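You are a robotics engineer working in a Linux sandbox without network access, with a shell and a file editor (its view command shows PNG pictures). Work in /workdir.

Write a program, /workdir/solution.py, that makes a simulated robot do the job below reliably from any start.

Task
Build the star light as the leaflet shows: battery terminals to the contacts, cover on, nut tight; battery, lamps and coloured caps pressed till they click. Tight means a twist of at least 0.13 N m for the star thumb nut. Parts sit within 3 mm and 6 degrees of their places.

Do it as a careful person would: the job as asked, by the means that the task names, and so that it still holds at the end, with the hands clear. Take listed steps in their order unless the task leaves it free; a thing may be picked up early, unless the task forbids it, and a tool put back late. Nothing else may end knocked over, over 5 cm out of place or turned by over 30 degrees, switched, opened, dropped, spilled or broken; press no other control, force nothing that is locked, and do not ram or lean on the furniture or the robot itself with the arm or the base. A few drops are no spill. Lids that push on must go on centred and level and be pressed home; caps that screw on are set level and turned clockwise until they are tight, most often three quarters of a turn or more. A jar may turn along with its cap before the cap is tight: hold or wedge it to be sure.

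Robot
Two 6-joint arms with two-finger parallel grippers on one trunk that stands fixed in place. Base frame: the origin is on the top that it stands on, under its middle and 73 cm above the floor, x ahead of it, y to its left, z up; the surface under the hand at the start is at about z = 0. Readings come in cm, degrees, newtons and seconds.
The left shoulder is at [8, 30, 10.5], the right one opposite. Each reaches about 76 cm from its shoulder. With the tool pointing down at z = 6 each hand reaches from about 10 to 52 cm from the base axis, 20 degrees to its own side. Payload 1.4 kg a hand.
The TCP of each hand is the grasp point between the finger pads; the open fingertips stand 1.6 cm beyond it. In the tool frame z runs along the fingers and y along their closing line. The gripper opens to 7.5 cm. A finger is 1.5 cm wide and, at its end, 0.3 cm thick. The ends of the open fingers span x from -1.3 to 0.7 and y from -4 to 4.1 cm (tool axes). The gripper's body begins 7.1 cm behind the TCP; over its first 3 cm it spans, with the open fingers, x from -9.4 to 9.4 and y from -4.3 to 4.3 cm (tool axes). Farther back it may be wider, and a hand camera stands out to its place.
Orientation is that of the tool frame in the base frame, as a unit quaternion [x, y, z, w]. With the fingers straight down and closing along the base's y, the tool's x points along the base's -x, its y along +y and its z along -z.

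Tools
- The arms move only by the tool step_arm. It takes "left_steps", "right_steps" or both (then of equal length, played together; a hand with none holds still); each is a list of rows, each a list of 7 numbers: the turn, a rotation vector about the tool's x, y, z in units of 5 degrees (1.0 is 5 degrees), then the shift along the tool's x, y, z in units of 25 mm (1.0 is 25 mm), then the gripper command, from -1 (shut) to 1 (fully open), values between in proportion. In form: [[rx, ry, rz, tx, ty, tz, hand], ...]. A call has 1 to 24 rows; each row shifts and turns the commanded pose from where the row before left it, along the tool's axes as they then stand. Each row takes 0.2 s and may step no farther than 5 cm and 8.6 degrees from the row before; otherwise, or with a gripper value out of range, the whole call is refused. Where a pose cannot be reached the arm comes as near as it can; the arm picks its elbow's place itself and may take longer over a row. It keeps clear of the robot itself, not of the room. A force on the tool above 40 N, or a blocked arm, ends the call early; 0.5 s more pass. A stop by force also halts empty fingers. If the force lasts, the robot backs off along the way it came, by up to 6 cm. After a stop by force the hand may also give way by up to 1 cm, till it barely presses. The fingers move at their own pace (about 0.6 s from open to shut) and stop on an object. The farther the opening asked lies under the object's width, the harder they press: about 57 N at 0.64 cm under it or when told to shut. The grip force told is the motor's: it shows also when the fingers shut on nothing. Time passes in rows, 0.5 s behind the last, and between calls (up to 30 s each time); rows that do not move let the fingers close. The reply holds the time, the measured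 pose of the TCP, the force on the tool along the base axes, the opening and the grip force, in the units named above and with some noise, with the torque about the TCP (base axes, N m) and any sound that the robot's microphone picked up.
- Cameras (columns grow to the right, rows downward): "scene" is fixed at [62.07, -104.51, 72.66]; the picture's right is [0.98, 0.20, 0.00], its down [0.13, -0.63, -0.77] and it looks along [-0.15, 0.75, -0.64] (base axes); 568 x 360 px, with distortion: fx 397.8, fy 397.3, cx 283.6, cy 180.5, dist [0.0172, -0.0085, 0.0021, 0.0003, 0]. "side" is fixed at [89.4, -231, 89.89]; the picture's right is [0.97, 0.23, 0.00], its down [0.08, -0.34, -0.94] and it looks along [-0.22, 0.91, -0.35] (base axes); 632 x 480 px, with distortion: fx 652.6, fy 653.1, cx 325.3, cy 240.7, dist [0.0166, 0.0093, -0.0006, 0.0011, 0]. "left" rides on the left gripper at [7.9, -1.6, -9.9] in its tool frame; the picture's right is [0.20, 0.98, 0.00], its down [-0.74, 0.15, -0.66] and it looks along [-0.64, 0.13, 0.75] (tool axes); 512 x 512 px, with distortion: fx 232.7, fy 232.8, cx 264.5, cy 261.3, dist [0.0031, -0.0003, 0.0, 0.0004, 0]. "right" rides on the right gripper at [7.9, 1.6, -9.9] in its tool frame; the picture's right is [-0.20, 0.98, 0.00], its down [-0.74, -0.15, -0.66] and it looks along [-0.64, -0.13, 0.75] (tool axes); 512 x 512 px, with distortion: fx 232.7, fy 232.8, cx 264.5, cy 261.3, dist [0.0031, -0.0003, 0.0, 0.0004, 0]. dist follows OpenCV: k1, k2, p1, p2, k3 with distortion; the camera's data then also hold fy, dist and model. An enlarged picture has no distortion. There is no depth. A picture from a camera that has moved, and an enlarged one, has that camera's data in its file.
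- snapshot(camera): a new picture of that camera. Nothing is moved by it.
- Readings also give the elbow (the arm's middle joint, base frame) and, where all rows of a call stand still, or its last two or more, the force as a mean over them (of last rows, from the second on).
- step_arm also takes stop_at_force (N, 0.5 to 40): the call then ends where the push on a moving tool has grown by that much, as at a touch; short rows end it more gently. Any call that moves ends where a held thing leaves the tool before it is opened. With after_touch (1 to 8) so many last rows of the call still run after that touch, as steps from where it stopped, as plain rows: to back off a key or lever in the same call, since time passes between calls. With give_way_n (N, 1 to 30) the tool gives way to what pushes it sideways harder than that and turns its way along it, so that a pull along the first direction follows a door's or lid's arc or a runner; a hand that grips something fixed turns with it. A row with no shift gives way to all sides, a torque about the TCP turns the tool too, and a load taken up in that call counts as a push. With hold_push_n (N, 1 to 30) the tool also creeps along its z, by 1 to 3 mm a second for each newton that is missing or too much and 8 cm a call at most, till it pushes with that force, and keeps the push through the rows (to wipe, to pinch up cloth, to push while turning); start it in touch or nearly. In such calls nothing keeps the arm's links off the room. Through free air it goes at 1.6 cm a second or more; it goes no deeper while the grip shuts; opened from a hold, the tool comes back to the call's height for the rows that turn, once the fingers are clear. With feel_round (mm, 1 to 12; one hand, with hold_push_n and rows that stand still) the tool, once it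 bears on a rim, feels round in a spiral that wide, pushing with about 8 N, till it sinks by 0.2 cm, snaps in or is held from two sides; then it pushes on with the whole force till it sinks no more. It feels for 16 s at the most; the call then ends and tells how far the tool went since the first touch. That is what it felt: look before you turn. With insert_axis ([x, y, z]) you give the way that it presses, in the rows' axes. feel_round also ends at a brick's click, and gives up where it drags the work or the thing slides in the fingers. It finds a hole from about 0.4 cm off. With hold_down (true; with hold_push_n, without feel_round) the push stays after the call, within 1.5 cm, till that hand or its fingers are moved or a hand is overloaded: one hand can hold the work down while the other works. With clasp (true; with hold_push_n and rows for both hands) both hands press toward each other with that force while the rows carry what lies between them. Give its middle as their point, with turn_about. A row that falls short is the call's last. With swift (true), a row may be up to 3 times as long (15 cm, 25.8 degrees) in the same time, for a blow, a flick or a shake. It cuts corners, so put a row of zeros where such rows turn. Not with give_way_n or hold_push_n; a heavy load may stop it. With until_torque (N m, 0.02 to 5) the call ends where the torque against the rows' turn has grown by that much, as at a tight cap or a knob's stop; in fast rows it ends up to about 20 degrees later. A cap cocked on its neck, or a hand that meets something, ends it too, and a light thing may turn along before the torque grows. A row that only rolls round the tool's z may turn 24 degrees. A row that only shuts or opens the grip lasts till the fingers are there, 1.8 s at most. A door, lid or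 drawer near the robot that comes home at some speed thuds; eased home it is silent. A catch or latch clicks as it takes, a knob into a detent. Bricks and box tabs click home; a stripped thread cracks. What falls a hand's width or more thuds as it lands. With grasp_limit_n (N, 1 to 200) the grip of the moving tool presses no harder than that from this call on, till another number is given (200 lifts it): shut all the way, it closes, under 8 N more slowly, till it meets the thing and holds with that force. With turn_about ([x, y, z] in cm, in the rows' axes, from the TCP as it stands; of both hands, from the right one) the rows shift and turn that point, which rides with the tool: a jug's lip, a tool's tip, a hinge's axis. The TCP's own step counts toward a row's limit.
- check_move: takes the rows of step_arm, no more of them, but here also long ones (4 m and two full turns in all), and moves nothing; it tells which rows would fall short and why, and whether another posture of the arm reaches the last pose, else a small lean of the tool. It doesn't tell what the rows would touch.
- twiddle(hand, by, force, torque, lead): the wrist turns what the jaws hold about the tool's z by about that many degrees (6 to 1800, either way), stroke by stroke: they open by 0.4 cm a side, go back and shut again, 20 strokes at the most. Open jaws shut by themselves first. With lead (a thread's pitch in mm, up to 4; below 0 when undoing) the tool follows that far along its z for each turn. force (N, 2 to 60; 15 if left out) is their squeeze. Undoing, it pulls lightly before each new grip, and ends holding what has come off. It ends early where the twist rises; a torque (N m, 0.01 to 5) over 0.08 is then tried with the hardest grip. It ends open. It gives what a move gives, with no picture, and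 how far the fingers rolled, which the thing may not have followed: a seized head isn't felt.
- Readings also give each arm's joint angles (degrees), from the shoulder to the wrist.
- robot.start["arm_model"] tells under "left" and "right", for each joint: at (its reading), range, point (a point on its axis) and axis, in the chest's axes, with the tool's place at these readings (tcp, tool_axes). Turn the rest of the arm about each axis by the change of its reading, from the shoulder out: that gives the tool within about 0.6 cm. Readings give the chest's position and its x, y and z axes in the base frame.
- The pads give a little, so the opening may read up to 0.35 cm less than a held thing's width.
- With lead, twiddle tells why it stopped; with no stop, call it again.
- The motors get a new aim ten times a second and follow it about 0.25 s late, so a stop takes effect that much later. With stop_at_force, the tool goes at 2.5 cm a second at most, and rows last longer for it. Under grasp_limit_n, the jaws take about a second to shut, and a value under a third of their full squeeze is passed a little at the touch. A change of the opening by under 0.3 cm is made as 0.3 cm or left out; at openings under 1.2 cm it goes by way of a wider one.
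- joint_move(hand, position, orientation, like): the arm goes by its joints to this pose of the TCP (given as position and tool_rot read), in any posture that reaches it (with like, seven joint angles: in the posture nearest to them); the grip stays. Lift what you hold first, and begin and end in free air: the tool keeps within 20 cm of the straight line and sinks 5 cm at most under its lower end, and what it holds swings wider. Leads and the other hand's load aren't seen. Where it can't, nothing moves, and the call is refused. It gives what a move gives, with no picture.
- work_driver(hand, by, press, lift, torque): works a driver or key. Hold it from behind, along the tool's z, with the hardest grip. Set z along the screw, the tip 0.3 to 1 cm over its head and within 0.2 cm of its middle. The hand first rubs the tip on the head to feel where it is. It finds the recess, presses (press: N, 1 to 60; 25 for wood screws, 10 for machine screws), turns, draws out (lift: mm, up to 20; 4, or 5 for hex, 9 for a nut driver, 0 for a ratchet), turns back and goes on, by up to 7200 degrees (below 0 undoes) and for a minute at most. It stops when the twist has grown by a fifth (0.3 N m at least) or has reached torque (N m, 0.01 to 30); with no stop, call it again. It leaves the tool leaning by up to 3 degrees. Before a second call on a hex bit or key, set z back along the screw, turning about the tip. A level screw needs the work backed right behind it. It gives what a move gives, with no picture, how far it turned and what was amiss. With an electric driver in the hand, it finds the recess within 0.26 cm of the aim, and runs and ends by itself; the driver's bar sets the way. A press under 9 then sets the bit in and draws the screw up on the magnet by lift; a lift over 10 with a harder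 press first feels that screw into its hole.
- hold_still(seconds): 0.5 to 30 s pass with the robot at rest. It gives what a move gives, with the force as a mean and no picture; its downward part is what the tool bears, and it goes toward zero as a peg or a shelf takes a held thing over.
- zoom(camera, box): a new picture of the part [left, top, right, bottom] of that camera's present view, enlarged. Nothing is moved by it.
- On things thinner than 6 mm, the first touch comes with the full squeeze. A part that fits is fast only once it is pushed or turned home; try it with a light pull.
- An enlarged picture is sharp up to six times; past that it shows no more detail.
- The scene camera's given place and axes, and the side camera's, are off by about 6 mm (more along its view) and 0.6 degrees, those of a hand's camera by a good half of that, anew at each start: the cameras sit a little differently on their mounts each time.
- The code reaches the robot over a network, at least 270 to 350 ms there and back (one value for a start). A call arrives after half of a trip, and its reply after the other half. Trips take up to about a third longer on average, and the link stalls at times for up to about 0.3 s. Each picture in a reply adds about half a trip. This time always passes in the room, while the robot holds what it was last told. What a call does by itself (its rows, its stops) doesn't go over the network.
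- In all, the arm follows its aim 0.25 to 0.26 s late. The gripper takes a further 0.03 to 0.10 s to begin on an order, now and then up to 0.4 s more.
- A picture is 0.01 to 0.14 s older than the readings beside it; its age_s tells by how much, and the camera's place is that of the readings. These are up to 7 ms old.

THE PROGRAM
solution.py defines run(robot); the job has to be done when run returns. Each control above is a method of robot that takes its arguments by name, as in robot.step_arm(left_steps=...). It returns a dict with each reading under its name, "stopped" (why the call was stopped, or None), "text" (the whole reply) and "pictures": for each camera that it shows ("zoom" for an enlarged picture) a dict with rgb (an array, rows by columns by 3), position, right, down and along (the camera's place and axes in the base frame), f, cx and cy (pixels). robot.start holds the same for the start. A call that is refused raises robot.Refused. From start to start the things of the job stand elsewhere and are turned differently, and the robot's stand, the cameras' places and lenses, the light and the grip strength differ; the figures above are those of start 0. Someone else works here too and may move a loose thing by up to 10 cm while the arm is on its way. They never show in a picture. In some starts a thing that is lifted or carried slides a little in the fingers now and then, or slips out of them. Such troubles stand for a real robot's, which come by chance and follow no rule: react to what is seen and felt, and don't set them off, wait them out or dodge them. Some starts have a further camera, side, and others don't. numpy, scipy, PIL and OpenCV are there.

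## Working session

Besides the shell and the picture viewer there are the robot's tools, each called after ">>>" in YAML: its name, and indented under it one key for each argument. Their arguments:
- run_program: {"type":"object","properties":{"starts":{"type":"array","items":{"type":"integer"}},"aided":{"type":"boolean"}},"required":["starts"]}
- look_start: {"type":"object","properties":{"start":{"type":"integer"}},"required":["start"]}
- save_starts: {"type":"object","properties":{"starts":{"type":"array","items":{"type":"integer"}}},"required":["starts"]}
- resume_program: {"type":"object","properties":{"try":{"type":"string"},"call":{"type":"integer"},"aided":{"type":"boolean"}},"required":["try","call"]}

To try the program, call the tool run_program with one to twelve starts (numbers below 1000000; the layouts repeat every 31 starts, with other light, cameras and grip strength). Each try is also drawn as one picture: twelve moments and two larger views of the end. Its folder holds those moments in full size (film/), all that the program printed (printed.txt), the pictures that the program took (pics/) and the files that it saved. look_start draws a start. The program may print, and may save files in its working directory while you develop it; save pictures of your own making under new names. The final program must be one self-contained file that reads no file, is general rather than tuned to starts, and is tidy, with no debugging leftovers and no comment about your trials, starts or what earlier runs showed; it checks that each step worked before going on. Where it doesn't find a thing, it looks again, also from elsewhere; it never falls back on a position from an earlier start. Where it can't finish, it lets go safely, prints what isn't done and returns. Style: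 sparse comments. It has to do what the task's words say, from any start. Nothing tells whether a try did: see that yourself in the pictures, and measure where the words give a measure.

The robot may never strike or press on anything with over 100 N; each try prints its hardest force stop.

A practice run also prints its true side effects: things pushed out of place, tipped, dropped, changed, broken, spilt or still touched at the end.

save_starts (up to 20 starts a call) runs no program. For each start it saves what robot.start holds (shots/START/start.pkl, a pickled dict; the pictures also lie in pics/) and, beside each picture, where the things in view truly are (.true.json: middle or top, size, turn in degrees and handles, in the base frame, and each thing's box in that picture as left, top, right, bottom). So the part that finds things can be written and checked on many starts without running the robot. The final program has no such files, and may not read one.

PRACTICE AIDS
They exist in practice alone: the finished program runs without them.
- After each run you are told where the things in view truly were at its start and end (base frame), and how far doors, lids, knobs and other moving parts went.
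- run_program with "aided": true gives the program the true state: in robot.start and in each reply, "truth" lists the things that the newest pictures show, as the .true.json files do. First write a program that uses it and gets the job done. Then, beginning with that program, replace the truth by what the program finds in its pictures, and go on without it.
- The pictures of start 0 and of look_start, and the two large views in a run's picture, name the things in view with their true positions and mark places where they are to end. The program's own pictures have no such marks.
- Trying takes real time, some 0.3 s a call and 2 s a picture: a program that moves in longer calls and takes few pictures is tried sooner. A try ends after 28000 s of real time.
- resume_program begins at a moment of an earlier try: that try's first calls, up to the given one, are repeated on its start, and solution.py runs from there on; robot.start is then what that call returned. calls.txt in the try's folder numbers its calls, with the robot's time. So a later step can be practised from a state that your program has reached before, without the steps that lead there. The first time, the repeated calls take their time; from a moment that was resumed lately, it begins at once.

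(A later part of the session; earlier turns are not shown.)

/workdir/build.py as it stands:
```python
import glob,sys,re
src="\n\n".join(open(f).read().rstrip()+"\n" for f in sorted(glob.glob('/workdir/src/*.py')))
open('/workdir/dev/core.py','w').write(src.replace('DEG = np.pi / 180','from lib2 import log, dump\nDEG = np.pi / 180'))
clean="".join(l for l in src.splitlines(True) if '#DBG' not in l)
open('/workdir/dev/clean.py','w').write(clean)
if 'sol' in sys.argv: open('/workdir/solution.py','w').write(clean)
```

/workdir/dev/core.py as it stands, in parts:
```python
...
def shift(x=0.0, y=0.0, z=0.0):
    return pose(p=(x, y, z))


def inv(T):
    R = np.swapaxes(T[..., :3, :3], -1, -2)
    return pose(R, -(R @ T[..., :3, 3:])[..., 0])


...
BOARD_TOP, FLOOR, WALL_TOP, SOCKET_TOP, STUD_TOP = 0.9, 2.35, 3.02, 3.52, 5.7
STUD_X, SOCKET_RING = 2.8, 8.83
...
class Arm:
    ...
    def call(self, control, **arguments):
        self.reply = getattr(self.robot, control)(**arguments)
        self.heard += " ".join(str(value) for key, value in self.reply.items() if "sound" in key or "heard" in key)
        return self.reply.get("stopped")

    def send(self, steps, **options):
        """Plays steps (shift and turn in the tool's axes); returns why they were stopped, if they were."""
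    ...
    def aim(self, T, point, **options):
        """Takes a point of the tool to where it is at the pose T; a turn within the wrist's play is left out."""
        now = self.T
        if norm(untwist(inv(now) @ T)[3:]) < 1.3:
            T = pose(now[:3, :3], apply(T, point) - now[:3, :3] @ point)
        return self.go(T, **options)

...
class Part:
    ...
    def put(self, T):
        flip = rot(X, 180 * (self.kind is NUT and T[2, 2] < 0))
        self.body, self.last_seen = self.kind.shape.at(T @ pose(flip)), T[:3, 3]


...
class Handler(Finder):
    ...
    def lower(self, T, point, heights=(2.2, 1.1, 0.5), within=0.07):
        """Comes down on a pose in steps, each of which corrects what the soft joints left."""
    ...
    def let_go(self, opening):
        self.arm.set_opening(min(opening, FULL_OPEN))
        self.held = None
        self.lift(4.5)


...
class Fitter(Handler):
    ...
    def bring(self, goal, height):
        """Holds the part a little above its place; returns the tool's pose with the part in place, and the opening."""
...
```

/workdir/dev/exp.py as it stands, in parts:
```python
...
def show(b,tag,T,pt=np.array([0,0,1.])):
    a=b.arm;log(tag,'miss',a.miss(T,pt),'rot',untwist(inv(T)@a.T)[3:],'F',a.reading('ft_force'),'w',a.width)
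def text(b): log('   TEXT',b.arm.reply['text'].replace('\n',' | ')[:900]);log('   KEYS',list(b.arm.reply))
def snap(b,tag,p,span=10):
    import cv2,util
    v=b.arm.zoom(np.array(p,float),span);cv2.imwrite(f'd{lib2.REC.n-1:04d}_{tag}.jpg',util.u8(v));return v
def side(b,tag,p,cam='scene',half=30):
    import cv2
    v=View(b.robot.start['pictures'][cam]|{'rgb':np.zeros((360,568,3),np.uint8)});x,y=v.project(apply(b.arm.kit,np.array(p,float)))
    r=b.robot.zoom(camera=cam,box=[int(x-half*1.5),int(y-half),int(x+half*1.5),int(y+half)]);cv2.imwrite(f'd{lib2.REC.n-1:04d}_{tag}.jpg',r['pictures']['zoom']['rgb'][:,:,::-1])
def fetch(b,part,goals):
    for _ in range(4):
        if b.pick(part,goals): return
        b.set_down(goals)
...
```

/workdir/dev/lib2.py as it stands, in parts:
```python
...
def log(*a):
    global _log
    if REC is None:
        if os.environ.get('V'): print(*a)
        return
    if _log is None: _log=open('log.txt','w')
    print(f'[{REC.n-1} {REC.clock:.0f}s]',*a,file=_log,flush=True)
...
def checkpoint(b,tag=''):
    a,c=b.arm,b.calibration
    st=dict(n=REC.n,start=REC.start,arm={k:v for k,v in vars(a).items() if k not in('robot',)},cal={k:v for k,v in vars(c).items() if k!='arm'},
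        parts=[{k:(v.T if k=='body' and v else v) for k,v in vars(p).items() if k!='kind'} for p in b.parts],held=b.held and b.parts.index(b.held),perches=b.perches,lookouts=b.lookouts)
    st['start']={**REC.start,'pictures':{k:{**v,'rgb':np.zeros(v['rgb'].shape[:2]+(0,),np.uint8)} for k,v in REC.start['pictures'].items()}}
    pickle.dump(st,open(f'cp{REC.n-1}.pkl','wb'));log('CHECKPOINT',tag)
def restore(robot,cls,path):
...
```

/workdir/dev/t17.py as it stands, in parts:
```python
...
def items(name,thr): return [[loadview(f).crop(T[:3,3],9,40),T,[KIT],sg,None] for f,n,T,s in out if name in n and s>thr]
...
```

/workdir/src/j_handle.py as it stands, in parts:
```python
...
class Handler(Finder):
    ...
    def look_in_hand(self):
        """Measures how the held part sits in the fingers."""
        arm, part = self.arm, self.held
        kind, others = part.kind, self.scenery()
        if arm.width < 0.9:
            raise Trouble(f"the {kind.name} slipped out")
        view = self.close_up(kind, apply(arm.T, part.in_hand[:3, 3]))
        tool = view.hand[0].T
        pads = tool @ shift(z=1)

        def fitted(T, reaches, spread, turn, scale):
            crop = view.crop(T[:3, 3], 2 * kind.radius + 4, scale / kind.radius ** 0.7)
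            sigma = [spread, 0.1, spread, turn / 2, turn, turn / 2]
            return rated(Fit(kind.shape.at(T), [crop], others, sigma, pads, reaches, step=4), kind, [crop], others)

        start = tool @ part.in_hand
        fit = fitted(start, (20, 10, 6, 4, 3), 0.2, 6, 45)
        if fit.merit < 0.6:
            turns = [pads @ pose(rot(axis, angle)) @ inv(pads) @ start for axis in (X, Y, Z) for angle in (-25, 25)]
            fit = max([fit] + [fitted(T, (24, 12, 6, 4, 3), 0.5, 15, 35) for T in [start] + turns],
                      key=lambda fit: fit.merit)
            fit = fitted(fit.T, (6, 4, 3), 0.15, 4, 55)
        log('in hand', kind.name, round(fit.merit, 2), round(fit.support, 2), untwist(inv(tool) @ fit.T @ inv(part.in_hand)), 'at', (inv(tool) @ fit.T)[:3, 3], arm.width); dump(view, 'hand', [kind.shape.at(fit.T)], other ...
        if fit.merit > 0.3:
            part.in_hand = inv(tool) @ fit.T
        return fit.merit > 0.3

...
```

```bash
cd /workdir && cat dev/lib2.py dev/exp.py dev/off.py dev/fake.py dev/util.py mont.py; ls start0/pics runs | head -80
```

```text
import sys,pickle,time,os
sys.path[:0]=['/workdir/dev']
import numpy as np
np.set_printoptions(suppress=True,linewidth=250,precision=2)
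_log=None;REC=None
def log(*a):
    global _log
    if REC is None:
        if os.environ.get('V'): print(*a)
        return
    if _log is None: _log=open('log.txt','w')
    print(f'[{REC.n-1} {REC.clock:.0f}s]',*a,file=_log,flush=True)
def dump(v,name,bodies,others):
    if REC is None: return
    import cv2,util
    im=util.draw(v,bodies,others,1,step=6);cv2.imwrite(f'd{REC.n-1:04d}_{name}.jpg',im)
    pickle.dump(dict(png=cv2.imencode('.png',util.u8(v))[1],T=v.T,f=v.f,centre=v.centre,tool=v.hand[0].T,gap=REC.gap,gain=REC.bench.arm.gain,bodies=[b.T for b in bodies],parts=[(p.kind.name,p.body and p.body.T) for p in REC.bench.parts]),open(f'd{REC.n-1:04d}_{name}.pkl','wb'))
class Rec:
    """wraps robot, records all replies (pictures lie in pics/)"""
    def __init__(s,robot):
        global REC
        REC=s;s.robot=robot;s.start=robot.start;s.Refused=robot.Refused;s.n=0;s.f=open('calls.pkl','wb');s.clock=0;s.gap=7.5;s.save('start',{},robot.start)
    def save(s,name,kw,r):
        d={k:v for k,v in r.items() if k!='pictures'};d['pictures']={k:{a:b for a,b in v.items() if a!='rgb'} for k,v in r.get('pictures',{}).items()}
        pickle.dump((s.n,name,kw,d),s.f);s.f.flush();s.n+=1;s.last=r;s.clock=r.get('clock',s.clock);s.gap=r.get('right_grip_width',s.gap)
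        if r.get('stopped'): log('   STOP',name,r['stopped'])
        for k,v in r.items():
            if 'sound' in k or 'hear' in k or 'micro' in k: log('   SOUND',k,v)
    def __getattr__(s,name):
        def call(**kw):
            r=getattr(s.robot,name)(**kw);s.save(name,kw,r);return r
        return call
def checkpoint(b,tag=''):
    a,c=b.arm,b.calibration
    st=dict(n=REC.n,start=REC.start,arm={k:v for k,v in vars(a).items() if k not in('robot',)},cal={k:v for k,v in vars(c).items() if k!='arm'},
        parts=[{k:(v.T if k=='body' and v else v) for k,v in vars(p).items() if k!='kind'} for p in b.parts],held=b.held and b.parts.index(b.held),perches=b.perches,lookouts=b.lookouts)
    st['start']={**REC.start,'pictures':{k:{**v,'rgb':np.zeros(v['rgb'].shape[:2]+(0,),np.uint8)} for k,v in REC.start['pictures'].items()}}
    pickle.dump(st,open(f'cp{REC.n-1}.pkl','wb'));log('CHECKPOINT',tag)
def restore(robot,cls,path):
    import core
    st=pickle.load(open(path,'rb'));r=Rec(robot);r.start=st['start'];r.n=st['n'];b=r.bench=cls(r);vars(b.arm).update(st['arm'])
    b.calibration=core.Calibration.__new__(core.Calibration);vars(b.calibration).update(st['cal'],arm=b.arm)
    for p,d in zip(b.parts,st['parts']):
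        vars(p).update(d);p.body=None if d['body'] is None else p.kind.shape.at(d['body'])
    b.held=None if st['held'] is None else b.parts[st['held']];b.perches=st['perches'];b.lookouts=st['lookouts'];b.lay_ground()
    return b
from lib2 import *
from core import *
import lib2
def show(b,tag,T,pt=np.array([0,0,1.])):
    a=b.arm;log(tag,'miss',a.miss(T,pt),'rot',untwist(inv(T)@a.T)[3:],'F',a.reading('ft_force'),'w',a.width)
def text(b): log('   TEXT',b.arm.reply['text'].replace('\n',' | ')[:900]);log('   KEYS',list(b.arm.reply))
def snap(b,tag,p,span=10):
    import cv2,util
    v=b.arm.zoom(np.array(p,float),span);cv2.imwrite(f'd{lib2.REC.n-1:04d}_{tag}.jpg',util.u8(v));return v
def side(b,tag,p,cam='scene',half=30):
    import cv2
    v=View(b.robot.start['pictures'][cam]|{'rgb':np.zeros((360,568,3),np.uint8)});x,y=v.project(apply(b.arm.kit,np.array(p,float)))
    r=b.robot.zoom(camera=cam,box=[int(x-half*1.5),int(y-half),int(x+half*1.5),int(y+half)]);cv2.imwrite(f'd{lib2.REC.n-1:04d}_{tag}.jpg',r['pictures']['zoom']['rgb'][:,:,::-1])
def fetch(b,part,goals):
    for _ in range(4):
        if b.pick(part,goals): return
        b.set_down(goals)
def begin(robot,cls):
    robot=Rec(robot);b=robot.bench=cls(robot)
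    b.park_other_arm();b.calibrate();b.survey(lambda: not b.missing());checkpoint(b,'surveyed');return b
"""offline: restore a checkpoint"""
from util import *
import lib2
def offline(path,n=None,cls=None):
    st=pickle.load(open(path,'rb'))
    class R: start=st['start']
    b=(cls or Handler)(R);vars(b.arm).update(st['arm'])
    for p,d in zip(b.parts,st['parts']):
        vars(p).update(d);p.body=None if d['body'] is None else p.kind.shape.at(d['body'])
    b.held=None if st['held'] is None else b.parts[st['held']];b.perches=st['perches'];b.lookouts=st['lookouts'];b.lay_ground()
    if n is not None:
        b.arm.reply=[c[3] for c in load(os.path.dirname(path)) if c[0]<=n and 'right_position' in c[3]][-1]
    return b
from util import *
class FakeRobot:
    def __init__(s,n): s.start=pickle.load(open(f'/workdir/shots/{n}/start.pkl','rb'))
LAY=pickle.load(open('/workdir/dev/layouts.pkl','rb'))
def fake_bench(n,seed=0,cls=None):
    b=(cls or Bench)(FakeRobot(n));K=b.arm.kit=true_kit(f'start{n}');b.lay_ground();rng=np.random.default_rng(seed);b.parts=[]
    for t in LAY[n]:
        k=kind_of(t['name']);p=apply(inv(K),np.array(t['centre']));part=Part(k);yaw=t['yaw']+45
        if k.is_round: R=rot(Z,yaw+rng.choice([90,-90]))@rot(Y,t['tilt'])
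        else: R=rot(Z,yaw)
        if t['tilt'] not in (0,90):
            d=terrain(b.ground,p[:2],k.radius+.3)[1]
            if d is not None: R=rot(Z,heading(d)+180*(t['tilt']<90))@rot(Y,t['tilt']) if k.is_round else rot(np.cross(Z,d),t['tilt'])@R
        part.body=k.shape.at(pose(R,p));b.parts.append(part)
    return b
import sys,json,glob,pickle,time
sys.path[:0]=['/workdir/dev','/workdir']
from core import *
import core
from mont import mont
np.set_printoptions(suppress=True,linewidth=200,precision=2)
def loadpic(p):
    c=json.load(open(p[:-4]+'.json'));c['rgb']=cv2.imread(p)[:,:,::-1].copy();return c
def load(run):
    out=[];f=open(run+'/calls.pkl','rb')
    while True:
        try: out.append(pickle.load(f))
        except EOFError: return out
def draw(v,bodies,others=(),sc=1,col=(0,0,255),step=5,im=None):
    if im is None: im=cv2.resize(u8(v),None,fx=sc,fy=sc,interpolation=cv2.INTER_CUBIC if sc>=1 else cv2.INTER_AREA)
    for b in bodies:
        P,n,c,_=outline(b,v,list(others),step)
        if not len(P): continue
        f,w=nearest_edges(edge_response(v,v.project(P),n,c,3,1.1),3);w=w/(1+(f/1.2)**2)**2
        for p,ww in zip((v.project(P)+.5)*sc-.5,w): cv2.circle(im,tuple(np.rint(p*16).astype(int)),10,(0,220,0) if ww>.25 else col,-1,cv2.LINE_AA,4)
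    return im
def bundle(make,key,items,free,reaches=(6,4,3,3),psig=.2):
    """items: [view,T,others,sigma,frame or None]; refines PRM[key][free] and poses"""
    n=len(free);P=core.PRM[key]
    X0=[it[1].copy() for it in items]
    for L in reaches:
        S=make();dS=[]
        for j in free: P[j]+=1e-3;dS.append(np.vstack([s.points for s in make()]));P[j]-=1e-3
        V0=np.vstack([s.points for s in S]);off=np.cumsum([0]+[len(s.points) for s in S]);B=[]
        for v,T,o,sg,F in items:
            pl,nn,c,src=outline(Body(S,T),v,o,4);F=pose(p=T[:3,3]) if F is None else F
            J=edge_jacobian(v,pl,nn,F);k,ia,ib=src[:,:3].astype(int).T;t=src[:,3:]
            K=np.array([((((d-V0)[off[k]+ia]*(1-t)+(d-V0)[off[k]+ib]*t)@T[:3,:3].T@F[:3,:3])*J[:,:3]).sum(1)*1e3 for d in dS]).T
            B.append((J,K,*nearest_edges(edge_response(v,v.project(pl),nn,c,L,1+L/24),L),F))
        x=np.zeros(n+6*len(items))
        for it in range(6):
            H=np.zeros((len(x),)*2);g=np.zeros(len(x));H[:n,:n]=np.eye(n)/psig**2;q=[]
            for i,(J,K,d,w,F) in enumerate(B):
                ix=np.r_[0:n,n+6*i:n+6*i+6];M=np.c_[K,J];r=d-M@x[ix];W=w/(1+(r/max(1,L/(2+it)))**2)**2
                H[np.ix_(ix,ix)]+=M.T@(M*W[:,None]);g[ix]+=M.T@(W*d);e=untwist(inv(F)@items[i][1]@inv(X0[i])@F);s=np.array(items[i][3])
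                H[ix[n:],ix[n:]]+=9/s**2;g[ix[n:]]-=9*e/s**2;q.append(W.mean())
            x=np.linalg.solve(H,g)
        for a,j in enumerate(free): P[j]+=x[a]
        for i,it in enumerate(items): F=B[i][4];it[1]=F@twist(x[n+6*i:n+6*i+6])@inv(F)@it[1]
    print(key,np.round(P,3).tolist(),'support',np.round(np.mean(q),2))
GAIN=pickle.load(open('/workdir/dev/gain.pkl','rb'))
def u8(v): return np.clip(v.rgb[:,:,::-1],0,255).astype(np.uint8)
def loadview(f):
    d=pickle.load(open(f,'rb'));v=View.__new__(View)
    if 'png' in d: d['rgb']=cv2.imdecode(d['png'],1)[:,:,::-1]
    v.rgb,v.T,v.f,v.centre=(d['rgb']*GAIN.get(os.path.dirname(f),1)).astype(np.float32),d['T'],d['f'],d['centre'];v.size=np.array(v.rgb.shape[1::-1])
    v.hand=[Body(hand_solids(d.get('gap',7.5)),d['tool'])] if d['tool'] is not None else [];v.d=d
    return v
def kind_of(name):
    if 'cap' in name: return CAPS[name.split()[0]]
    return {'push-in lamp':LAMP,'star thumb nut':NUT,'block battery':BATTERY,'star battery cover':COVER}.get(name)
def true_kit(run):
    s=int(run.split('start')[1].split('/')[0].split('_')[0])%31
    return pose(rot(Z,-45),{13:(39.04,-21.76,0),17:(35.54,-25.26,0),27:(39.04,-21.76,0),28:(39.04,-21.76,0)}.get(s,(42.54,-18.26,0)))
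G0=stamp(np.zeros(CELLS,np.float32),KIT)
import sys, cv2, numpy as np
def mont(ims, cols, out, labels=None, scale=1):
    ims=[cv2.resize(i,None,fx=scale,fy=scale,interpolation=cv2.INTER_CUBIC if scale>1 else cv2.INTER_AREA) if scale!=1 else i for i in ims]
    h=max(i.shape[0] for i in ims); w=max(i.shape[1] for i in ims)
    rows=(len(ims)+cols-1)//cols
    M=np.zeros((rows*h,cols*w,3),np.uint8)
    for k,i in enumerate(ims):
        r,c=divmod(k,cols); M[r*h:r*h+i.shape[0],c*w:c*w+i.shape[1]]=i
        if labels: cv2.putText(M,str(labels[k]),(c*w+4,r*h+18),0,0.6,(0,0,255),2)
    cv2.imwrite(out,M)
if __name__=='__main__':
    out=sys.argv[1]; cols=int(sys.argv[2]); sc=float(sys.argv[3]); fs=sys.argv[4:]
    mont([cv2.imread(f) for f in fs],cols,out,[f.split('/')[-1][:-4] if 'shots' not in f else f.split('/')[1] for f in fs],sc)
runs:
003_start0
005_start1
006_start20
006_start3
007_start20
008_start12
008_start17
008_start19
008_start20
008_start3
008_start8
009_start3
009_start45
009_start8
010_start12
010_start20
010_start7
011_start20
011_start7

start0/pics:
000_left.json
000_left.png
000_right.json
000_right.png
000_scene.json
000_scene.png
000_side.json
000_side.png
```

View /workdir/start0/pics/000_scene.png

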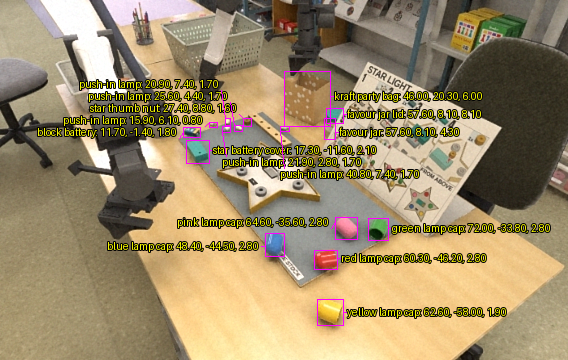

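```bash
cd /workdir && ls runs/011_start7 | head -70; cat runs/011_start7/calls.txt | tail -36 | cut -c1-160; ls *.png *.jpg 2>/dev/null | head -50
```

```text
calls.pkl
calls.txt
cp40.pkl
cp55.pkl
cp72.pkl
d0020_found.jpg
d0020_found.pkl
d0021_found.jpg
d0021_found.pkl
d0022_found.jpg
d0022_found.pkl
d0023_found.jpg
d0023_found.pkl
d0024_found.jpg
d0024_found.pkl
d0025_found.jpg
d0025_found.pkl
d0026_found.jpg
d0026_found.pkl
d0029_found.jpg
d0029_found.pkl
d0030_found.jpg
d0030_found.pkl
d0031_found.jpg
d0031_found.pkl
d0032_found.jpg
d0032_found.pkl
d0033_found.jpg
d0033_found.pkl
d0040_found.jpg
d0040_found.pkl
d0043_confirm.jpg
d0043_confirm.pkl
d0050_hand.jpg
d0050_hand.pkl
d0053_hand.jpg
d0053_hand.pkl
d0055_sight.jpg
d0055_sight.pkl
d0060_side.jpg
d0072_after.jpg
film
film.png
log.txt
pics
printed.txt
solution.py
37 73.5 s snapshot
38 78.0 s step_arm
39 78.3 s snapshot
40 79.8 s zoom
41 85.7 s step_arm
42 86.0 s snapshot
43 86.9 s zoom
44 90.0 s step_arm
45 91.5 s step_arm
46 92.5 s step_arm
47 93.6 s step_arm
48 95.2 s step_arm
49 96.9 s step_arm
50 97.2 s zoom
51 101.4 s step_arm
52 102.6 s step_arm
53 103.0 s zoom
54 103.5 s snapshot
55 103.9 s zoom
56 105.3 s step_arm
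57 106.3 s step_arm
58 107.4 s step_arm
59 108.4 s step_arm
60 108.7 s zoom
61 109.9 s step_arm
62 110.9 s step_arm
63 111.9 s step_arm
64 114.0 s step_arm
65 116.0 s step_arm
66 118.0 s step_arm
67 120.0 s step_arm
68 122.0 s step_arm
69 124.1 s step_arm
70 126.5 s step_arm
71 128.2 s step_arm
72 128.5 s zoom
```

```bash
cd /workdir && python3 build.py && cat > solution.py <<'EOF'
import sys; sys.path.insert(0,'/workdir/dev')
from exp import *
def run(robot):
    b=restore(robot,Fitter,'/workdir/runs/011_start7/cp72.pkl');arm=b.arm
    part=b.parts[1];goal=shift(0,0,FLOOR+1.15)
    fetch(b,part,[goal])
    T,op=b.bring(goal,3.9);pt=part.in_hand[:3,3]
    checkpoint(b,'cover above')
    b.lower(T,pt,(3.0,2.4));side(b,'side',goal[:3,3]);b.lower(T,pt,(1.8,1.3,.8));side(b,'side',goal[:3,3])
    for h in (.3,0,-.3):
        arm.aim(shift(z=h)@T,pt,stop_at_force=10);show(b,f'down {h}',T)
    for f in (5,10):
        arm.send(np.zeros((6,6)),hold_push_n=f);show(b,f'push {f}',T)
    text(b)
    b.let_go(op);snap(b,'after',goal[:3,3],14);part.put(goal);part.fitted=True
    checkpoint(b,'cover done')
    part=b.parts[2];goal=shift(STUD_X,0,STUD_TOP+.7)
    fetch(b,part,[goal])
    T,op=b.bring(goal,1.5);pt=part.in_hand[:3,3]
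    checkpoint(b,'nut above')
    b.lower(T,pt,(.9,.5));side(b,'side',goal[:3,3])
    for h in (.1,-.2,-.5):
        arm.aim(shift(z=h)@T,pt,stop_at_force=10);show(b,f'down {h}',T)
    snap(b,'nut',goal[:3,3],8);side(b,'side',goal[:3,3])
    checkpoint(b,'nut down')
EOF
```

```text
(no output)
```

>>> resume_program:
  try: "011_start7"
  call: 72

```text
start 7: the program crashed; ended at 204 s after 50 calls; force stops 0; side effects: wk nut is still touched; picture: runs/012_start7/film.png
truly, at the start (base frame, cm): star battery cover middle [20.0, 7.6, 2.0], turned -64.0 degrees; block battery middle [22.5, -4.2, 1.8], turned 49.0 degrees; star thumb nut middle [17.4, -12.6, 1.6], turned 95.0 degrees; push-in lamp middle [7.4, 0.8, 0.8], turned -49.0 degrees; red lamp cap middle [63.1, -45.4, 2.8], turned 158.0 degrees; push-in lamp middle [12.2, -8.4, 1.7], turned 126.0 degrees; green lamp cap middle [55.3, -33.3, 2.8], turned 83.0 degrees; push-in lamp middle [17.1, -3.8, 1.7], turned 59.0 degrees; yellow lamp cap middle [63.4, -32.8, 2.8], turned 121.0 degrees; push-in lamp middle [21.8, -10.5, 1.7], turned 30.0 degrees; blue lamp cap middle [70.9, -34.8, 2.8], turned 175.0 degrees; push-in lamp middle [26.1, 9.0, 1.7], turned -45.0 degrees; pink lamp cap middle [53.1, -43.2, 2.8], turned 29.0 degrees; star light case middle [43.6, -17.2, 3.3], turned -45.0 degrees; star light kit board middle [43.3, -17.5, 1.1], turned -45.0 degrees; kraft party bag middle [46.3, 19.4, 5.9]
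truly, at the end (base frame, cm): star battery cover middle [42.6, -18.2, 3.7], turned -45.0 degrees; block battery middle [41.9, -17.7, 3.4], turned -44.0 degrees; star thumb nut middle [44.0, -20.2, 8.2], turned -6.0 degrees; push-in lamp middle [7.4, 0.8, 0.8], turned -49.0 degrees; red lamp cap middle [63.1, -45.4, 2.8], turned 157.0 degrees; push-in lamp middle [12.2, -8.4, 1.7], turned 126.0 degrees; green lamp cap middle [55.3, -33.2, 2.8], turned 83.0 degrees; push-in lamp middle [17.1, -3.8, 1.7], turned 59.0 degrees; yellow lamp cap middle [63.4, -32.8, 2.8], turned 121.0 degrees; push-in lamp middle [21.8, -10.5, 1.7], turned 30.0 degrees; blue lamp cap middle [70.9, -34.8, 2.8], turned 175.0 degrees; push-in lamp middle [26.1, 9.0, 1.7], turned -45.0 degrees; pink lamp cap middle [53.1, -43.1, 2.8], turned 29.0 degrees; star light case middle [43.6, -17.2, 3.3], turned -45.0 degrees; star light kit board middle [43.3, -17.5, 1.1], turned -45.0 degrees; favour box middle [10.5, 58.1, 3.3], turned 50.0 degrees
truly, parts that move: car drawer slides from 0 (shut) to 375 (open) mm: 0 at the start, 0 to 0 on the way, 0 at the end
Traceback (most recent call last):
  File "solution.py", line 21, in run
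    b.lower(T,pt,(.9,.5));side(b,'side',goal[:3,3])
    ~~~~~~~^^^^^^^^^^^^^^
  File "/workdir/dev/core.py", line 1277, in lower
    arm, up = self.arm, way_up(T)
                        ~~~~~~^^^
  File "/workdir/dev/core.py", line 1106, in way_up
    return unit(Z - T[..., 2:3, 1] * T[..., :3, 1])
                    ~^^^^^^^^^^^^^
TypeError: 'NoneType' object is not subscriptable
```

```bash
cd /workdir && ./L 012_start7 plan | head -70; ls runs/012_start7; python3 mont.py m.png 4 0.75 runs/012_start7/d*.jpg
```

```text
[75 134s] plan cover 4.4 open 5.6 width 4.0 True tool z [ 0.19 -0.01 -0.98] y [-0.31 -0.95 -0.05] [ 0.32 -0.21 0.15 -0.61 0.28 0.05]
[76 139s] lower 2.2 [ 0.08 -0.28 2.38] [-0.03 0.34 -0.31] [-1.4 -1.2 0.7]
[77 140s] lower 1.1 [-0.03 -0.07 1.02] [-0.23 0.46 -0.33] [ 0. -0.6 1.4]
[78 141s] lower 0.5 [-0.03 0.03 0.49] [-0.13 0.4 -0.32] [-0.5 -1.6 1.2]
[79 142s] at grip [ 0.01 -0.08 -0.03] [-0.16 0.56 -0.33] [0.5 0.3 1.9]
[80 144s] closed 3.93 4.0 21.9 [ 0.01 0.05 -0.08]
[82 146s] in hand cover 0.87 0.86 [-0.03 -0.14 -0.16 0.05 -0.18 0.13] at [-0.06 -0.14 1.11] 3.93
[85 150s] in hand cover 0.63 0.7 [-0.02 0.01 0.01 0.35 0.27 -0.08] at [-0.07 -0.14 1.12] 3.93
[87 150s] sight 0.8 766 [ 0.17 0.09 -0.03 0.27 0.13 -0.19]
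[87 150s] CHECKPOINT cover above
[88 153s] lower 3.0 [0.03 0.23 3.28] [ 0.73 0.48 -1.08] [-1.3 0.2 1.5]
[89 154s] lower 2.4 [0.03 0.06 2.39] [-0.05 -0.17 -0.72] [-1.8 -0.8 0. ]
[91 156s] lower 1.8 [-0.1 -0.03 1.76] [-0.35 -0.29 -0.87] [-0.8 -0.6 1.4]
[92 157s] lower 1.3 [0.01 0.17 1.34] [-0.2 -0.23 -0.87] [-1.3 -0.4 0.7]
[93 158s] lower 0.8 [0.04 0.06 0.94] [-0.05 -0.17 -0.72] [3.5 0.4 8.8]
[95 159s] down 0.3 miss [0.08 0.01 0.72] rot [ 0.45 0.11 -0.72] F [-0.4 0.6 17. ] w 3.93
[96 160s] down 0 miss [0.1 0.01 0.28] rot [ 0.69 0.38 -0.46] F [-1.8 1.1 21.1] w 3.94
[97 162s] down -0.3 miss [-0.02 -0.19 -0.12] rot [ 0.13 0.5 -0.46] F [-4.2 1.2 25.5] w 3.93
[98 164s] push 5 miss [0.07 0.06 0.38] rot [ 0.32 0.67 -0.46] F [-1.3 0.6 8. ] w 3.93
[99 166s] push 10 miss [0.07 0.06 0.37] rot [ 0.32 0.67 -0.46] F [-0.4 2.8 9.4] w 3.93
[99 166s] TEXT clock: 165.5 | left_position: [31.32, 51.35, 24.13] | left_tool_rot: [-0.329, 0.909, 0.089, 0.24] | left_ft_force: [-0.1, 0.4, -0.9] | left_mean force: [0.07, -0.04, -0.03] | left_torque: [0.0, 0.1, 0.0] |
[99 166s] KEYS ['stopped', 'text', 'clock', 'left_position', 'left_tool_rot', 'left_ft_force', 'left_mean force', 'left_torque', 'left_grip_width', 'left_grasp_force', 'left_joint angles', 'left_elbow', 'right_position',
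[102 168s] CHECKPOINT cover done
[105 172s] cand lamp [-17.28 -15.82 1.67] lamp 0.29 1
[106 172s] confirm nut [(0.71), (0.77)] 0.72 [-0.18 -0.03 -0.04 0.29 -0.51 0.94] [-21.77 -13.61 1.54] [0.01 0. 1. ]
[106 172s] plan nut 0.2 open 3.956 width 2.356 True tool z [ 0.01 0. -1. ] y [ 0.42 -0.91 0. ] [ -0.07 0.19 0.04 0.48 0.42 -80.93]
[109 179s] confirm nut [(0.76), (0.79)] 0.71 [ 0.05 0.06 0.02 -0.32 0.74 -3.59] [-21.72 -13.55 1.57] [-0. -0. 1.]
[109 179s] plan nut 0.2 open 3.956 width 2.356 True tool z [-0. -0. -1.] y [-0.52 0.86 -0. ] [ 0.08 -0.04 -0.02 -1.22 -0.04 173.58]
[112 187s] confirm nut [(0.47), (0.49)] 0.45 [ 0.01 -0.06 -0.05 -1.01 0.74 -0.11] [-21.71 -13.61 1.52] [-0.02 -0.02 1. ]
[112 187s] plan nut 0.2 open 3.956 width 2.356 True tool z [-0.02 -0.02 -1. ] y [-0.78 0.63 -0. ] [ -0. -0.05 0.05 0.3 1.22 -19.88]
[113 192s] lower 2.2 [0.07 0.01 2.36] [ 0.42 -0.18 2.23] [ 0.1 -0.8 1.3]
[114 193s] lower 1.1 [-0.03 0.04 0.99] [ 0.13 0.05 -0.31] [ 0.3 -0.5 1.6]
[115 194s] lower 0.5 [ 0.03 -0.02 0.52] [ 0.02 -0.07 -0.31] [-0.2 -0.1 1.9]
[116 195s] at grip [ 0. -0.1 -0.02] [ 0.02 -0.08 -0.42] [ 0.6 -0.2 1.8]
[117 197s] closed 2.31 2.356 20.9 [-0.05 -0. -0.07]
[119 198s] in hand nut 0.29 0.5 [ 0.12 -0.16 -0.12 -0.71 -0.32 -21.57] at [ 0.05 -0.12 1.01] 2.31
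[122 204s] in hand nut 0.27 0.41 [ 0.27 -0.06 -0.08 2.02 -6.63 3.58] at [ 0.06 -0.11 1.04] 2.31
[122 204s] CHECKPOINT nut above
calls.pkl
calls.txt
cp102.pkl
cp122.pkl
cp87.pkl
d0075_confirm.jpg
d0075_confirm.pkl
d0082_hand.jpg
d0082_hand.pkl
d0085_hand.jpg
d0085_hand.pkl
d0087_sight.jpg
d0087_sight.pkl
d0090_side.jpg
d0094_side.jpg
d0102_after.jpg
d0106_confirm.jpg
d0106_confirm.pkl
d0109_confirm.jpg
d0109_confirm.pkl
d0112_confirm.jpg
d0112_confirm.pkl
d0119_hand.jpg
d0119_hand.pkl
d0122_hand.jpg
d0122_hand.pkl
film
film.png
log.txt
pics
printed.txt
solution.py
```

View /workdir/m.png

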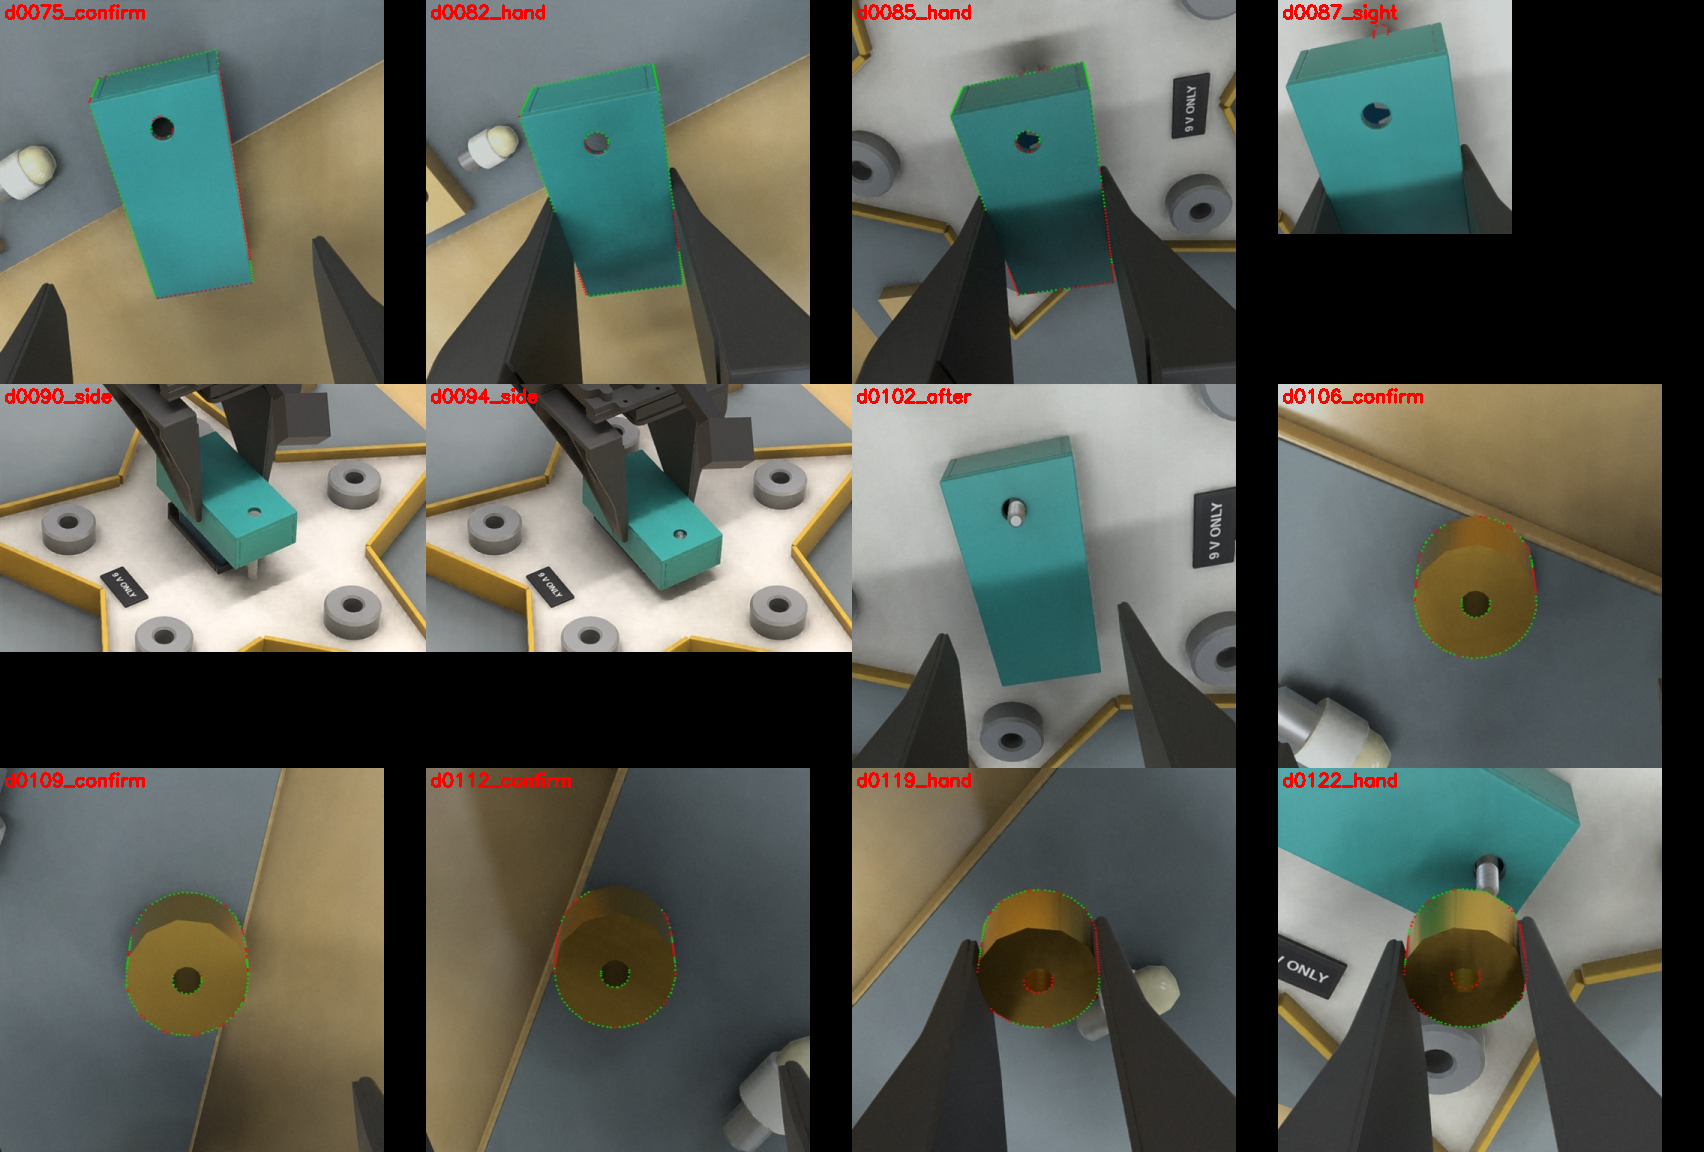

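```bash
cd /workdir && python3 - <<'EOF'
import re
p='src/j_handle.py';s=open(p).read()
s=s.replace("""        if fit.merit > 0.3:
            part.in_hand = inv(tool) @ fit.T
        return fit.merit > 0.3""","""        if fit.support > 0.35:
            part.in_hand = inv(tool) @ fit.T
        return fit.support > 0.35""")
open(p,'w').write(s)
EOF
python3 build.py && cat > solution.py <<'EOF'
import sys; sys.path.insert(0,'/workdir/dev')
from exp import *
def tx(b): 
    r=b.arm.reply;log('   R',{k:v for k,v in r.items() if not k.startswith('left') and k not in('text','pictures','chest position','chest axes','right_elbow','right_tool_rot')})
def run(robot):
    b=restore(robot,Fitter,'/workdir/runs/012_start7/cp122.pkl');arm=b.arm
    part=b.parts[2];goal=shift(STUD_X,0,STUD_TOP+.7)
    T,op=b.bring(goal,1.5);pt=part.in_hand[:3,3]
    b.lower(T,pt,(.9,.4));side(b,'side',goal[:3,3]);snap(b,'nut',goal[:3,3],8)
    checkpoint(b,'nut low')
    arm.send(np.zeros((3,6)),hold_push_n=6);show(b,'push',T);tx(b)
    arm.send(np.zeros((6,6)),hold_push_n=6);show(b,'push',T);tx(b)
    snap(b,'nut',goal[:3,3],8);side(b,'side',goal[:3,3])
    checkpoint(b,'nut down')
    for k in range(4):
        arm.call('twiddle',hand='right',by=720,force=15,torque=.2,lead=1.5);show(b,'tw',T);tx(b)
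        snap(b,'nut',goal[:3,3],8);side(b,'side',goal[:3,3])
EOF
```

```text
(no output)
```

>>> resume_program:
  try: "012_start7"
  call: 122

```text
start 7: the program ran to its end; ended at 332 s after 27 calls; force stops 0; side effects: wk nut is still touched; picture: runs/013_start7/film.png
truly, at the start (base frame, cm): star battery cover middle [20.0, 7.6, 2.0], turned -64.0 degrees; block battery middle [22.5, -4.2, 1.8], turned 49.0 degrees; star thumb nut middle [17.4, -12.6, 1.6], turned 95.0 degrees; push-in lamp middle [7.4, 0.8, 0.8], turned -49.0 degrees; red lamp cap middle [63.1, -45.4, 2.8], turned 158.0 degrees; push-in lamp middle [12.2, -8.4, 1.7], turned 126.0 degrees; green lamp cap middle [55.3, -33.3, 2.8], turned 83.0 degrees; push-in lamp middle [17.1, -3.8, 1.7], turned 59.0 degrees; yellow lamp cap middle [63.4, -32.8, 2.8], turned 121.0 degrees; push-in lamp middle [21.8, -10.5, 1.7], turned 30.0 degrees; blue lamp cap middle [70.9, -34.8, 2.8], turned 175.0 degrees; push-in lamp middle [26.1, 9.0, 1.7], turned -45.0 degrees; pink lamp cap middle [53.1, -43.2, 2.8], turned 29.0 degrees; star light case middle [43.6, -17.2, 3.3], turned -45.0 degrees; star light kit board middle [43.3, -17.5, 1.1], turned -45.0 degrees; kraft party bag middle [46.3, 19.4, 5.9]
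truly, at the end (base frame, cm): star battery cover middle [42.7, -18.3, 3.7], turned -45.0 degrees; block battery middle [42.1, -17.8, 3.4], turned -44.0 degrees; star thumb nut middle [44.8, -20.4, 6.0], turned 113.0 degrees; push-in lamp middle [7.4, 0.8, 0.8], turned -49.0 degrees; red lamp cap middle [63.1, -45.4, 2.8], turned 158.0 degrees; push-in lamp middle [12.3, -8.4, 1.7], turned 126.0 degrees; green lamp cap middle [55.3, -33.2, 2.8], turned 83.0 degrees; push-in lamp middle [17.1, -3.8, 1.7], turned 59.0 degrees; yellow lamp cap middle [63.4, -32.8, 2.8], turned 122.0 degrees; push-in lamp middle [21.8, -10.5, 1.7], turned 30.0 degrees; blue lamp cap middle [70.9, -34.8, 2.8], turned 175.0 degrees; push-in lamp middle [26.1, 9.0, 1.7], turned -45.0 degrees; pink lamp cap middle [53.1, -43.2, 2.8], turned 29.0 degrees; star light case middle [43.8, -17.3, 3.3], turned -45.0 degrees; star light kit board middle [43.3, -17.5, 1.1], turned -45.0 degrees; favour box middle [10.5, 58.1, 3.3], turned 50.0 degrees
truly, parts that move: car drawer slides from 0 (shut) to 375 (open) mm: 0 at the start, 0 to 0 on the way, 0 at the end
```

```bash
cd /workdir && ./L 013_start7 "in hand" 700 | head -70; python3 mont.py m.png 5 0.65 runs/013_start7/d*.jpg
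```

```text
[125 206s] in hand nut 0.27 0.43 [ 0.14 -0.14 -0.07 0.58 -2.01 -20.04] at [ 0.03 -0.12 1.06] 2.31
[127 206s] sight 0.73 736 [ 0.07 0.06 -0.03 0.06 -0.08 -0.06]
[128 210s] lower 0.9 [ 0.27 -0.06 0.88] [ 0.03 -0.68 0.55] [6.2 0.9 0.3]
[129 211s] lower 0.4 [ 0.07 -0.05 0.41] [-0.04 -0.6 0.22] [ 6. -0.6 -0.2]
[130 212s] lower+ [0.1 0.03 0.41] [-0.28 -0.5 0.22]
[131 213s] lower+ [-0.06 0.03 0.33] [-0.2 -0.59 0.06]
[133 213s] CHECKPOINT nut low
[134 215s] push miss [-0.17 0.06 -0.27] rot [-0.27 -0.34 -0.02] F [4.9 0.4 0.3] w 2.31
[134 215s] R {'stopped': None, 'clock': 215.3, 'right_position': [44.33, -20.15, 7.64], 'right_ft_force': [4.9, 0.4, 0.3], 'right_mean force': [4.53, 0.01, 0.49], 'right_torque': [-0.04, 0.04, 0.0], 'right_grip_width': 2.31, 'right_grasp_force': 20.2, 'right_joint angles': [7.2, 25.1, 0.0, 85.3, 69.1, 87.7, 100.1], "right joints allow a turn about the tool's z of": [10.0, -230.0]}
[135 217s] push miss [-0.23 0.11 -0.64] rot [-0.58 -0.16 -0.03] F [-0.7 -1.8 5.5] w 2.31
[135 217s] R {'stopped': None, 'clock': 217.3, 'right_position': [44.32, -20.08, 7.26], 'right_ft_force': [-0.7, -1.8, 5.5], 'right_mean force': [2.22, -1.1, 5.8], 'right_torque': [-0.02, -0.04, 0.02], 'right_grip_width': 2.31, 'right_grasp_force': 21.1, 'right_joint angles': [7.2, 24.9, 0.0, 86.5, 67.7, 87.5, 100.1], "right joints allow a turn about the tool's z of": [10.0, -230.0]}
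[137 217s] CHECKPOINT nut down
[138 246s] STOP twiddle the arm has no room for the strokes
[138 246s] tw miss [-0.17 0.24 -0.75] rot [-0.18 -0.03 -2.78] F [3.5 0.9 0.5] w 2.2
[138 246s] R {'stopped': 'the arm has no room for the strokes', 'clock': 246.5, 'right_position': [44.46, -20.04, 7.16], 'right_ft_force': [3.5, 0.9, 0.5], 'right_torque': [-0.05, -0.02, 0.01], 'right_grip_width': 2.2, 'right_grasp_force': 12.1, 'right_joint angles': [7.1, 26.1, 0.0, 85.1, 68.3, 87.3, 97.2], 'fingers rolled': 36.0, 'strokes': 3}
[141 274s] STOP twiddle the arm has no room for the strokes
[141 274s] tw miss [-0.17 0.57 -0.85] rot [-1. 0.46 14.14] F [5.2 0.8 1.8] w 2.35
[141 274s] R {'stopped': 'the arm has no room for the strokes', 'clock': 274.4, 'right_position': [44.69, -19.77, 7.04], 'right_ft_force': [5.2, 0.8, 1.8], 'right_torque': [-0.03, 0.07, 0.05], 'right_grip_width': 2.35, 'right_grasp_force': 15.0, 'right_joint angles': [7.9, 23.2, 0.0, 89.7, 65.7, 87.2, 115.1], 'fingers rolled': 3.0, 'strokes': 3}
[144 302s] STOP twiddle the arm has no room for the strokes
[144 302s] tw miss [-0.29 0.82 -1.26] rot [-0.2 0.81 12.27] F [3.7 0.4 1.5] w 2.33
[144 302s] R {'stopped': 'the arm has no room for the strokes', 'clock': 302.0, 'right_position': [44.78, -19.52, 6.64], 'right_ft_force': [3.7, 0.4, 1.5], 'right_torque': [-0.12, 0.12, 0.04], 'right_grip_width': 2.33, 'right_grasp_force': 16.1, 'right_joint angles': [7.9, 24.4, 0.0, 88.9, 65.8, 86.6, 113.2], 'fingers rolled': 3.0, 'strokes': 3}
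[147 331s] STOP twiddle the arm has no room for the strokes
[147 331s] tw miss [-0.25 0.87 -1.31] rot [-0.26 0.73 11.37] F [ 4.9 -0.1 1.6] w 2.34
[147 331s] R {'stopped': 'the arm has no room for the strokes', 'clock': 330.8, 'right_position': [44.85, -19.51, 6.59], 'right_ft_force': [4.9, -0.1, 1.6], 'right_torque': [-0.05, 0.03, 0.03], 'right_grip_width': 2.34, 'right_grasp_force': 10.3, 'right_joint angles': [7.9, 24.7, 0.0, 88.5, 66.0, 86.6, 112.2], 'fingers rolled': 16.0, 'strokes': 3}
```

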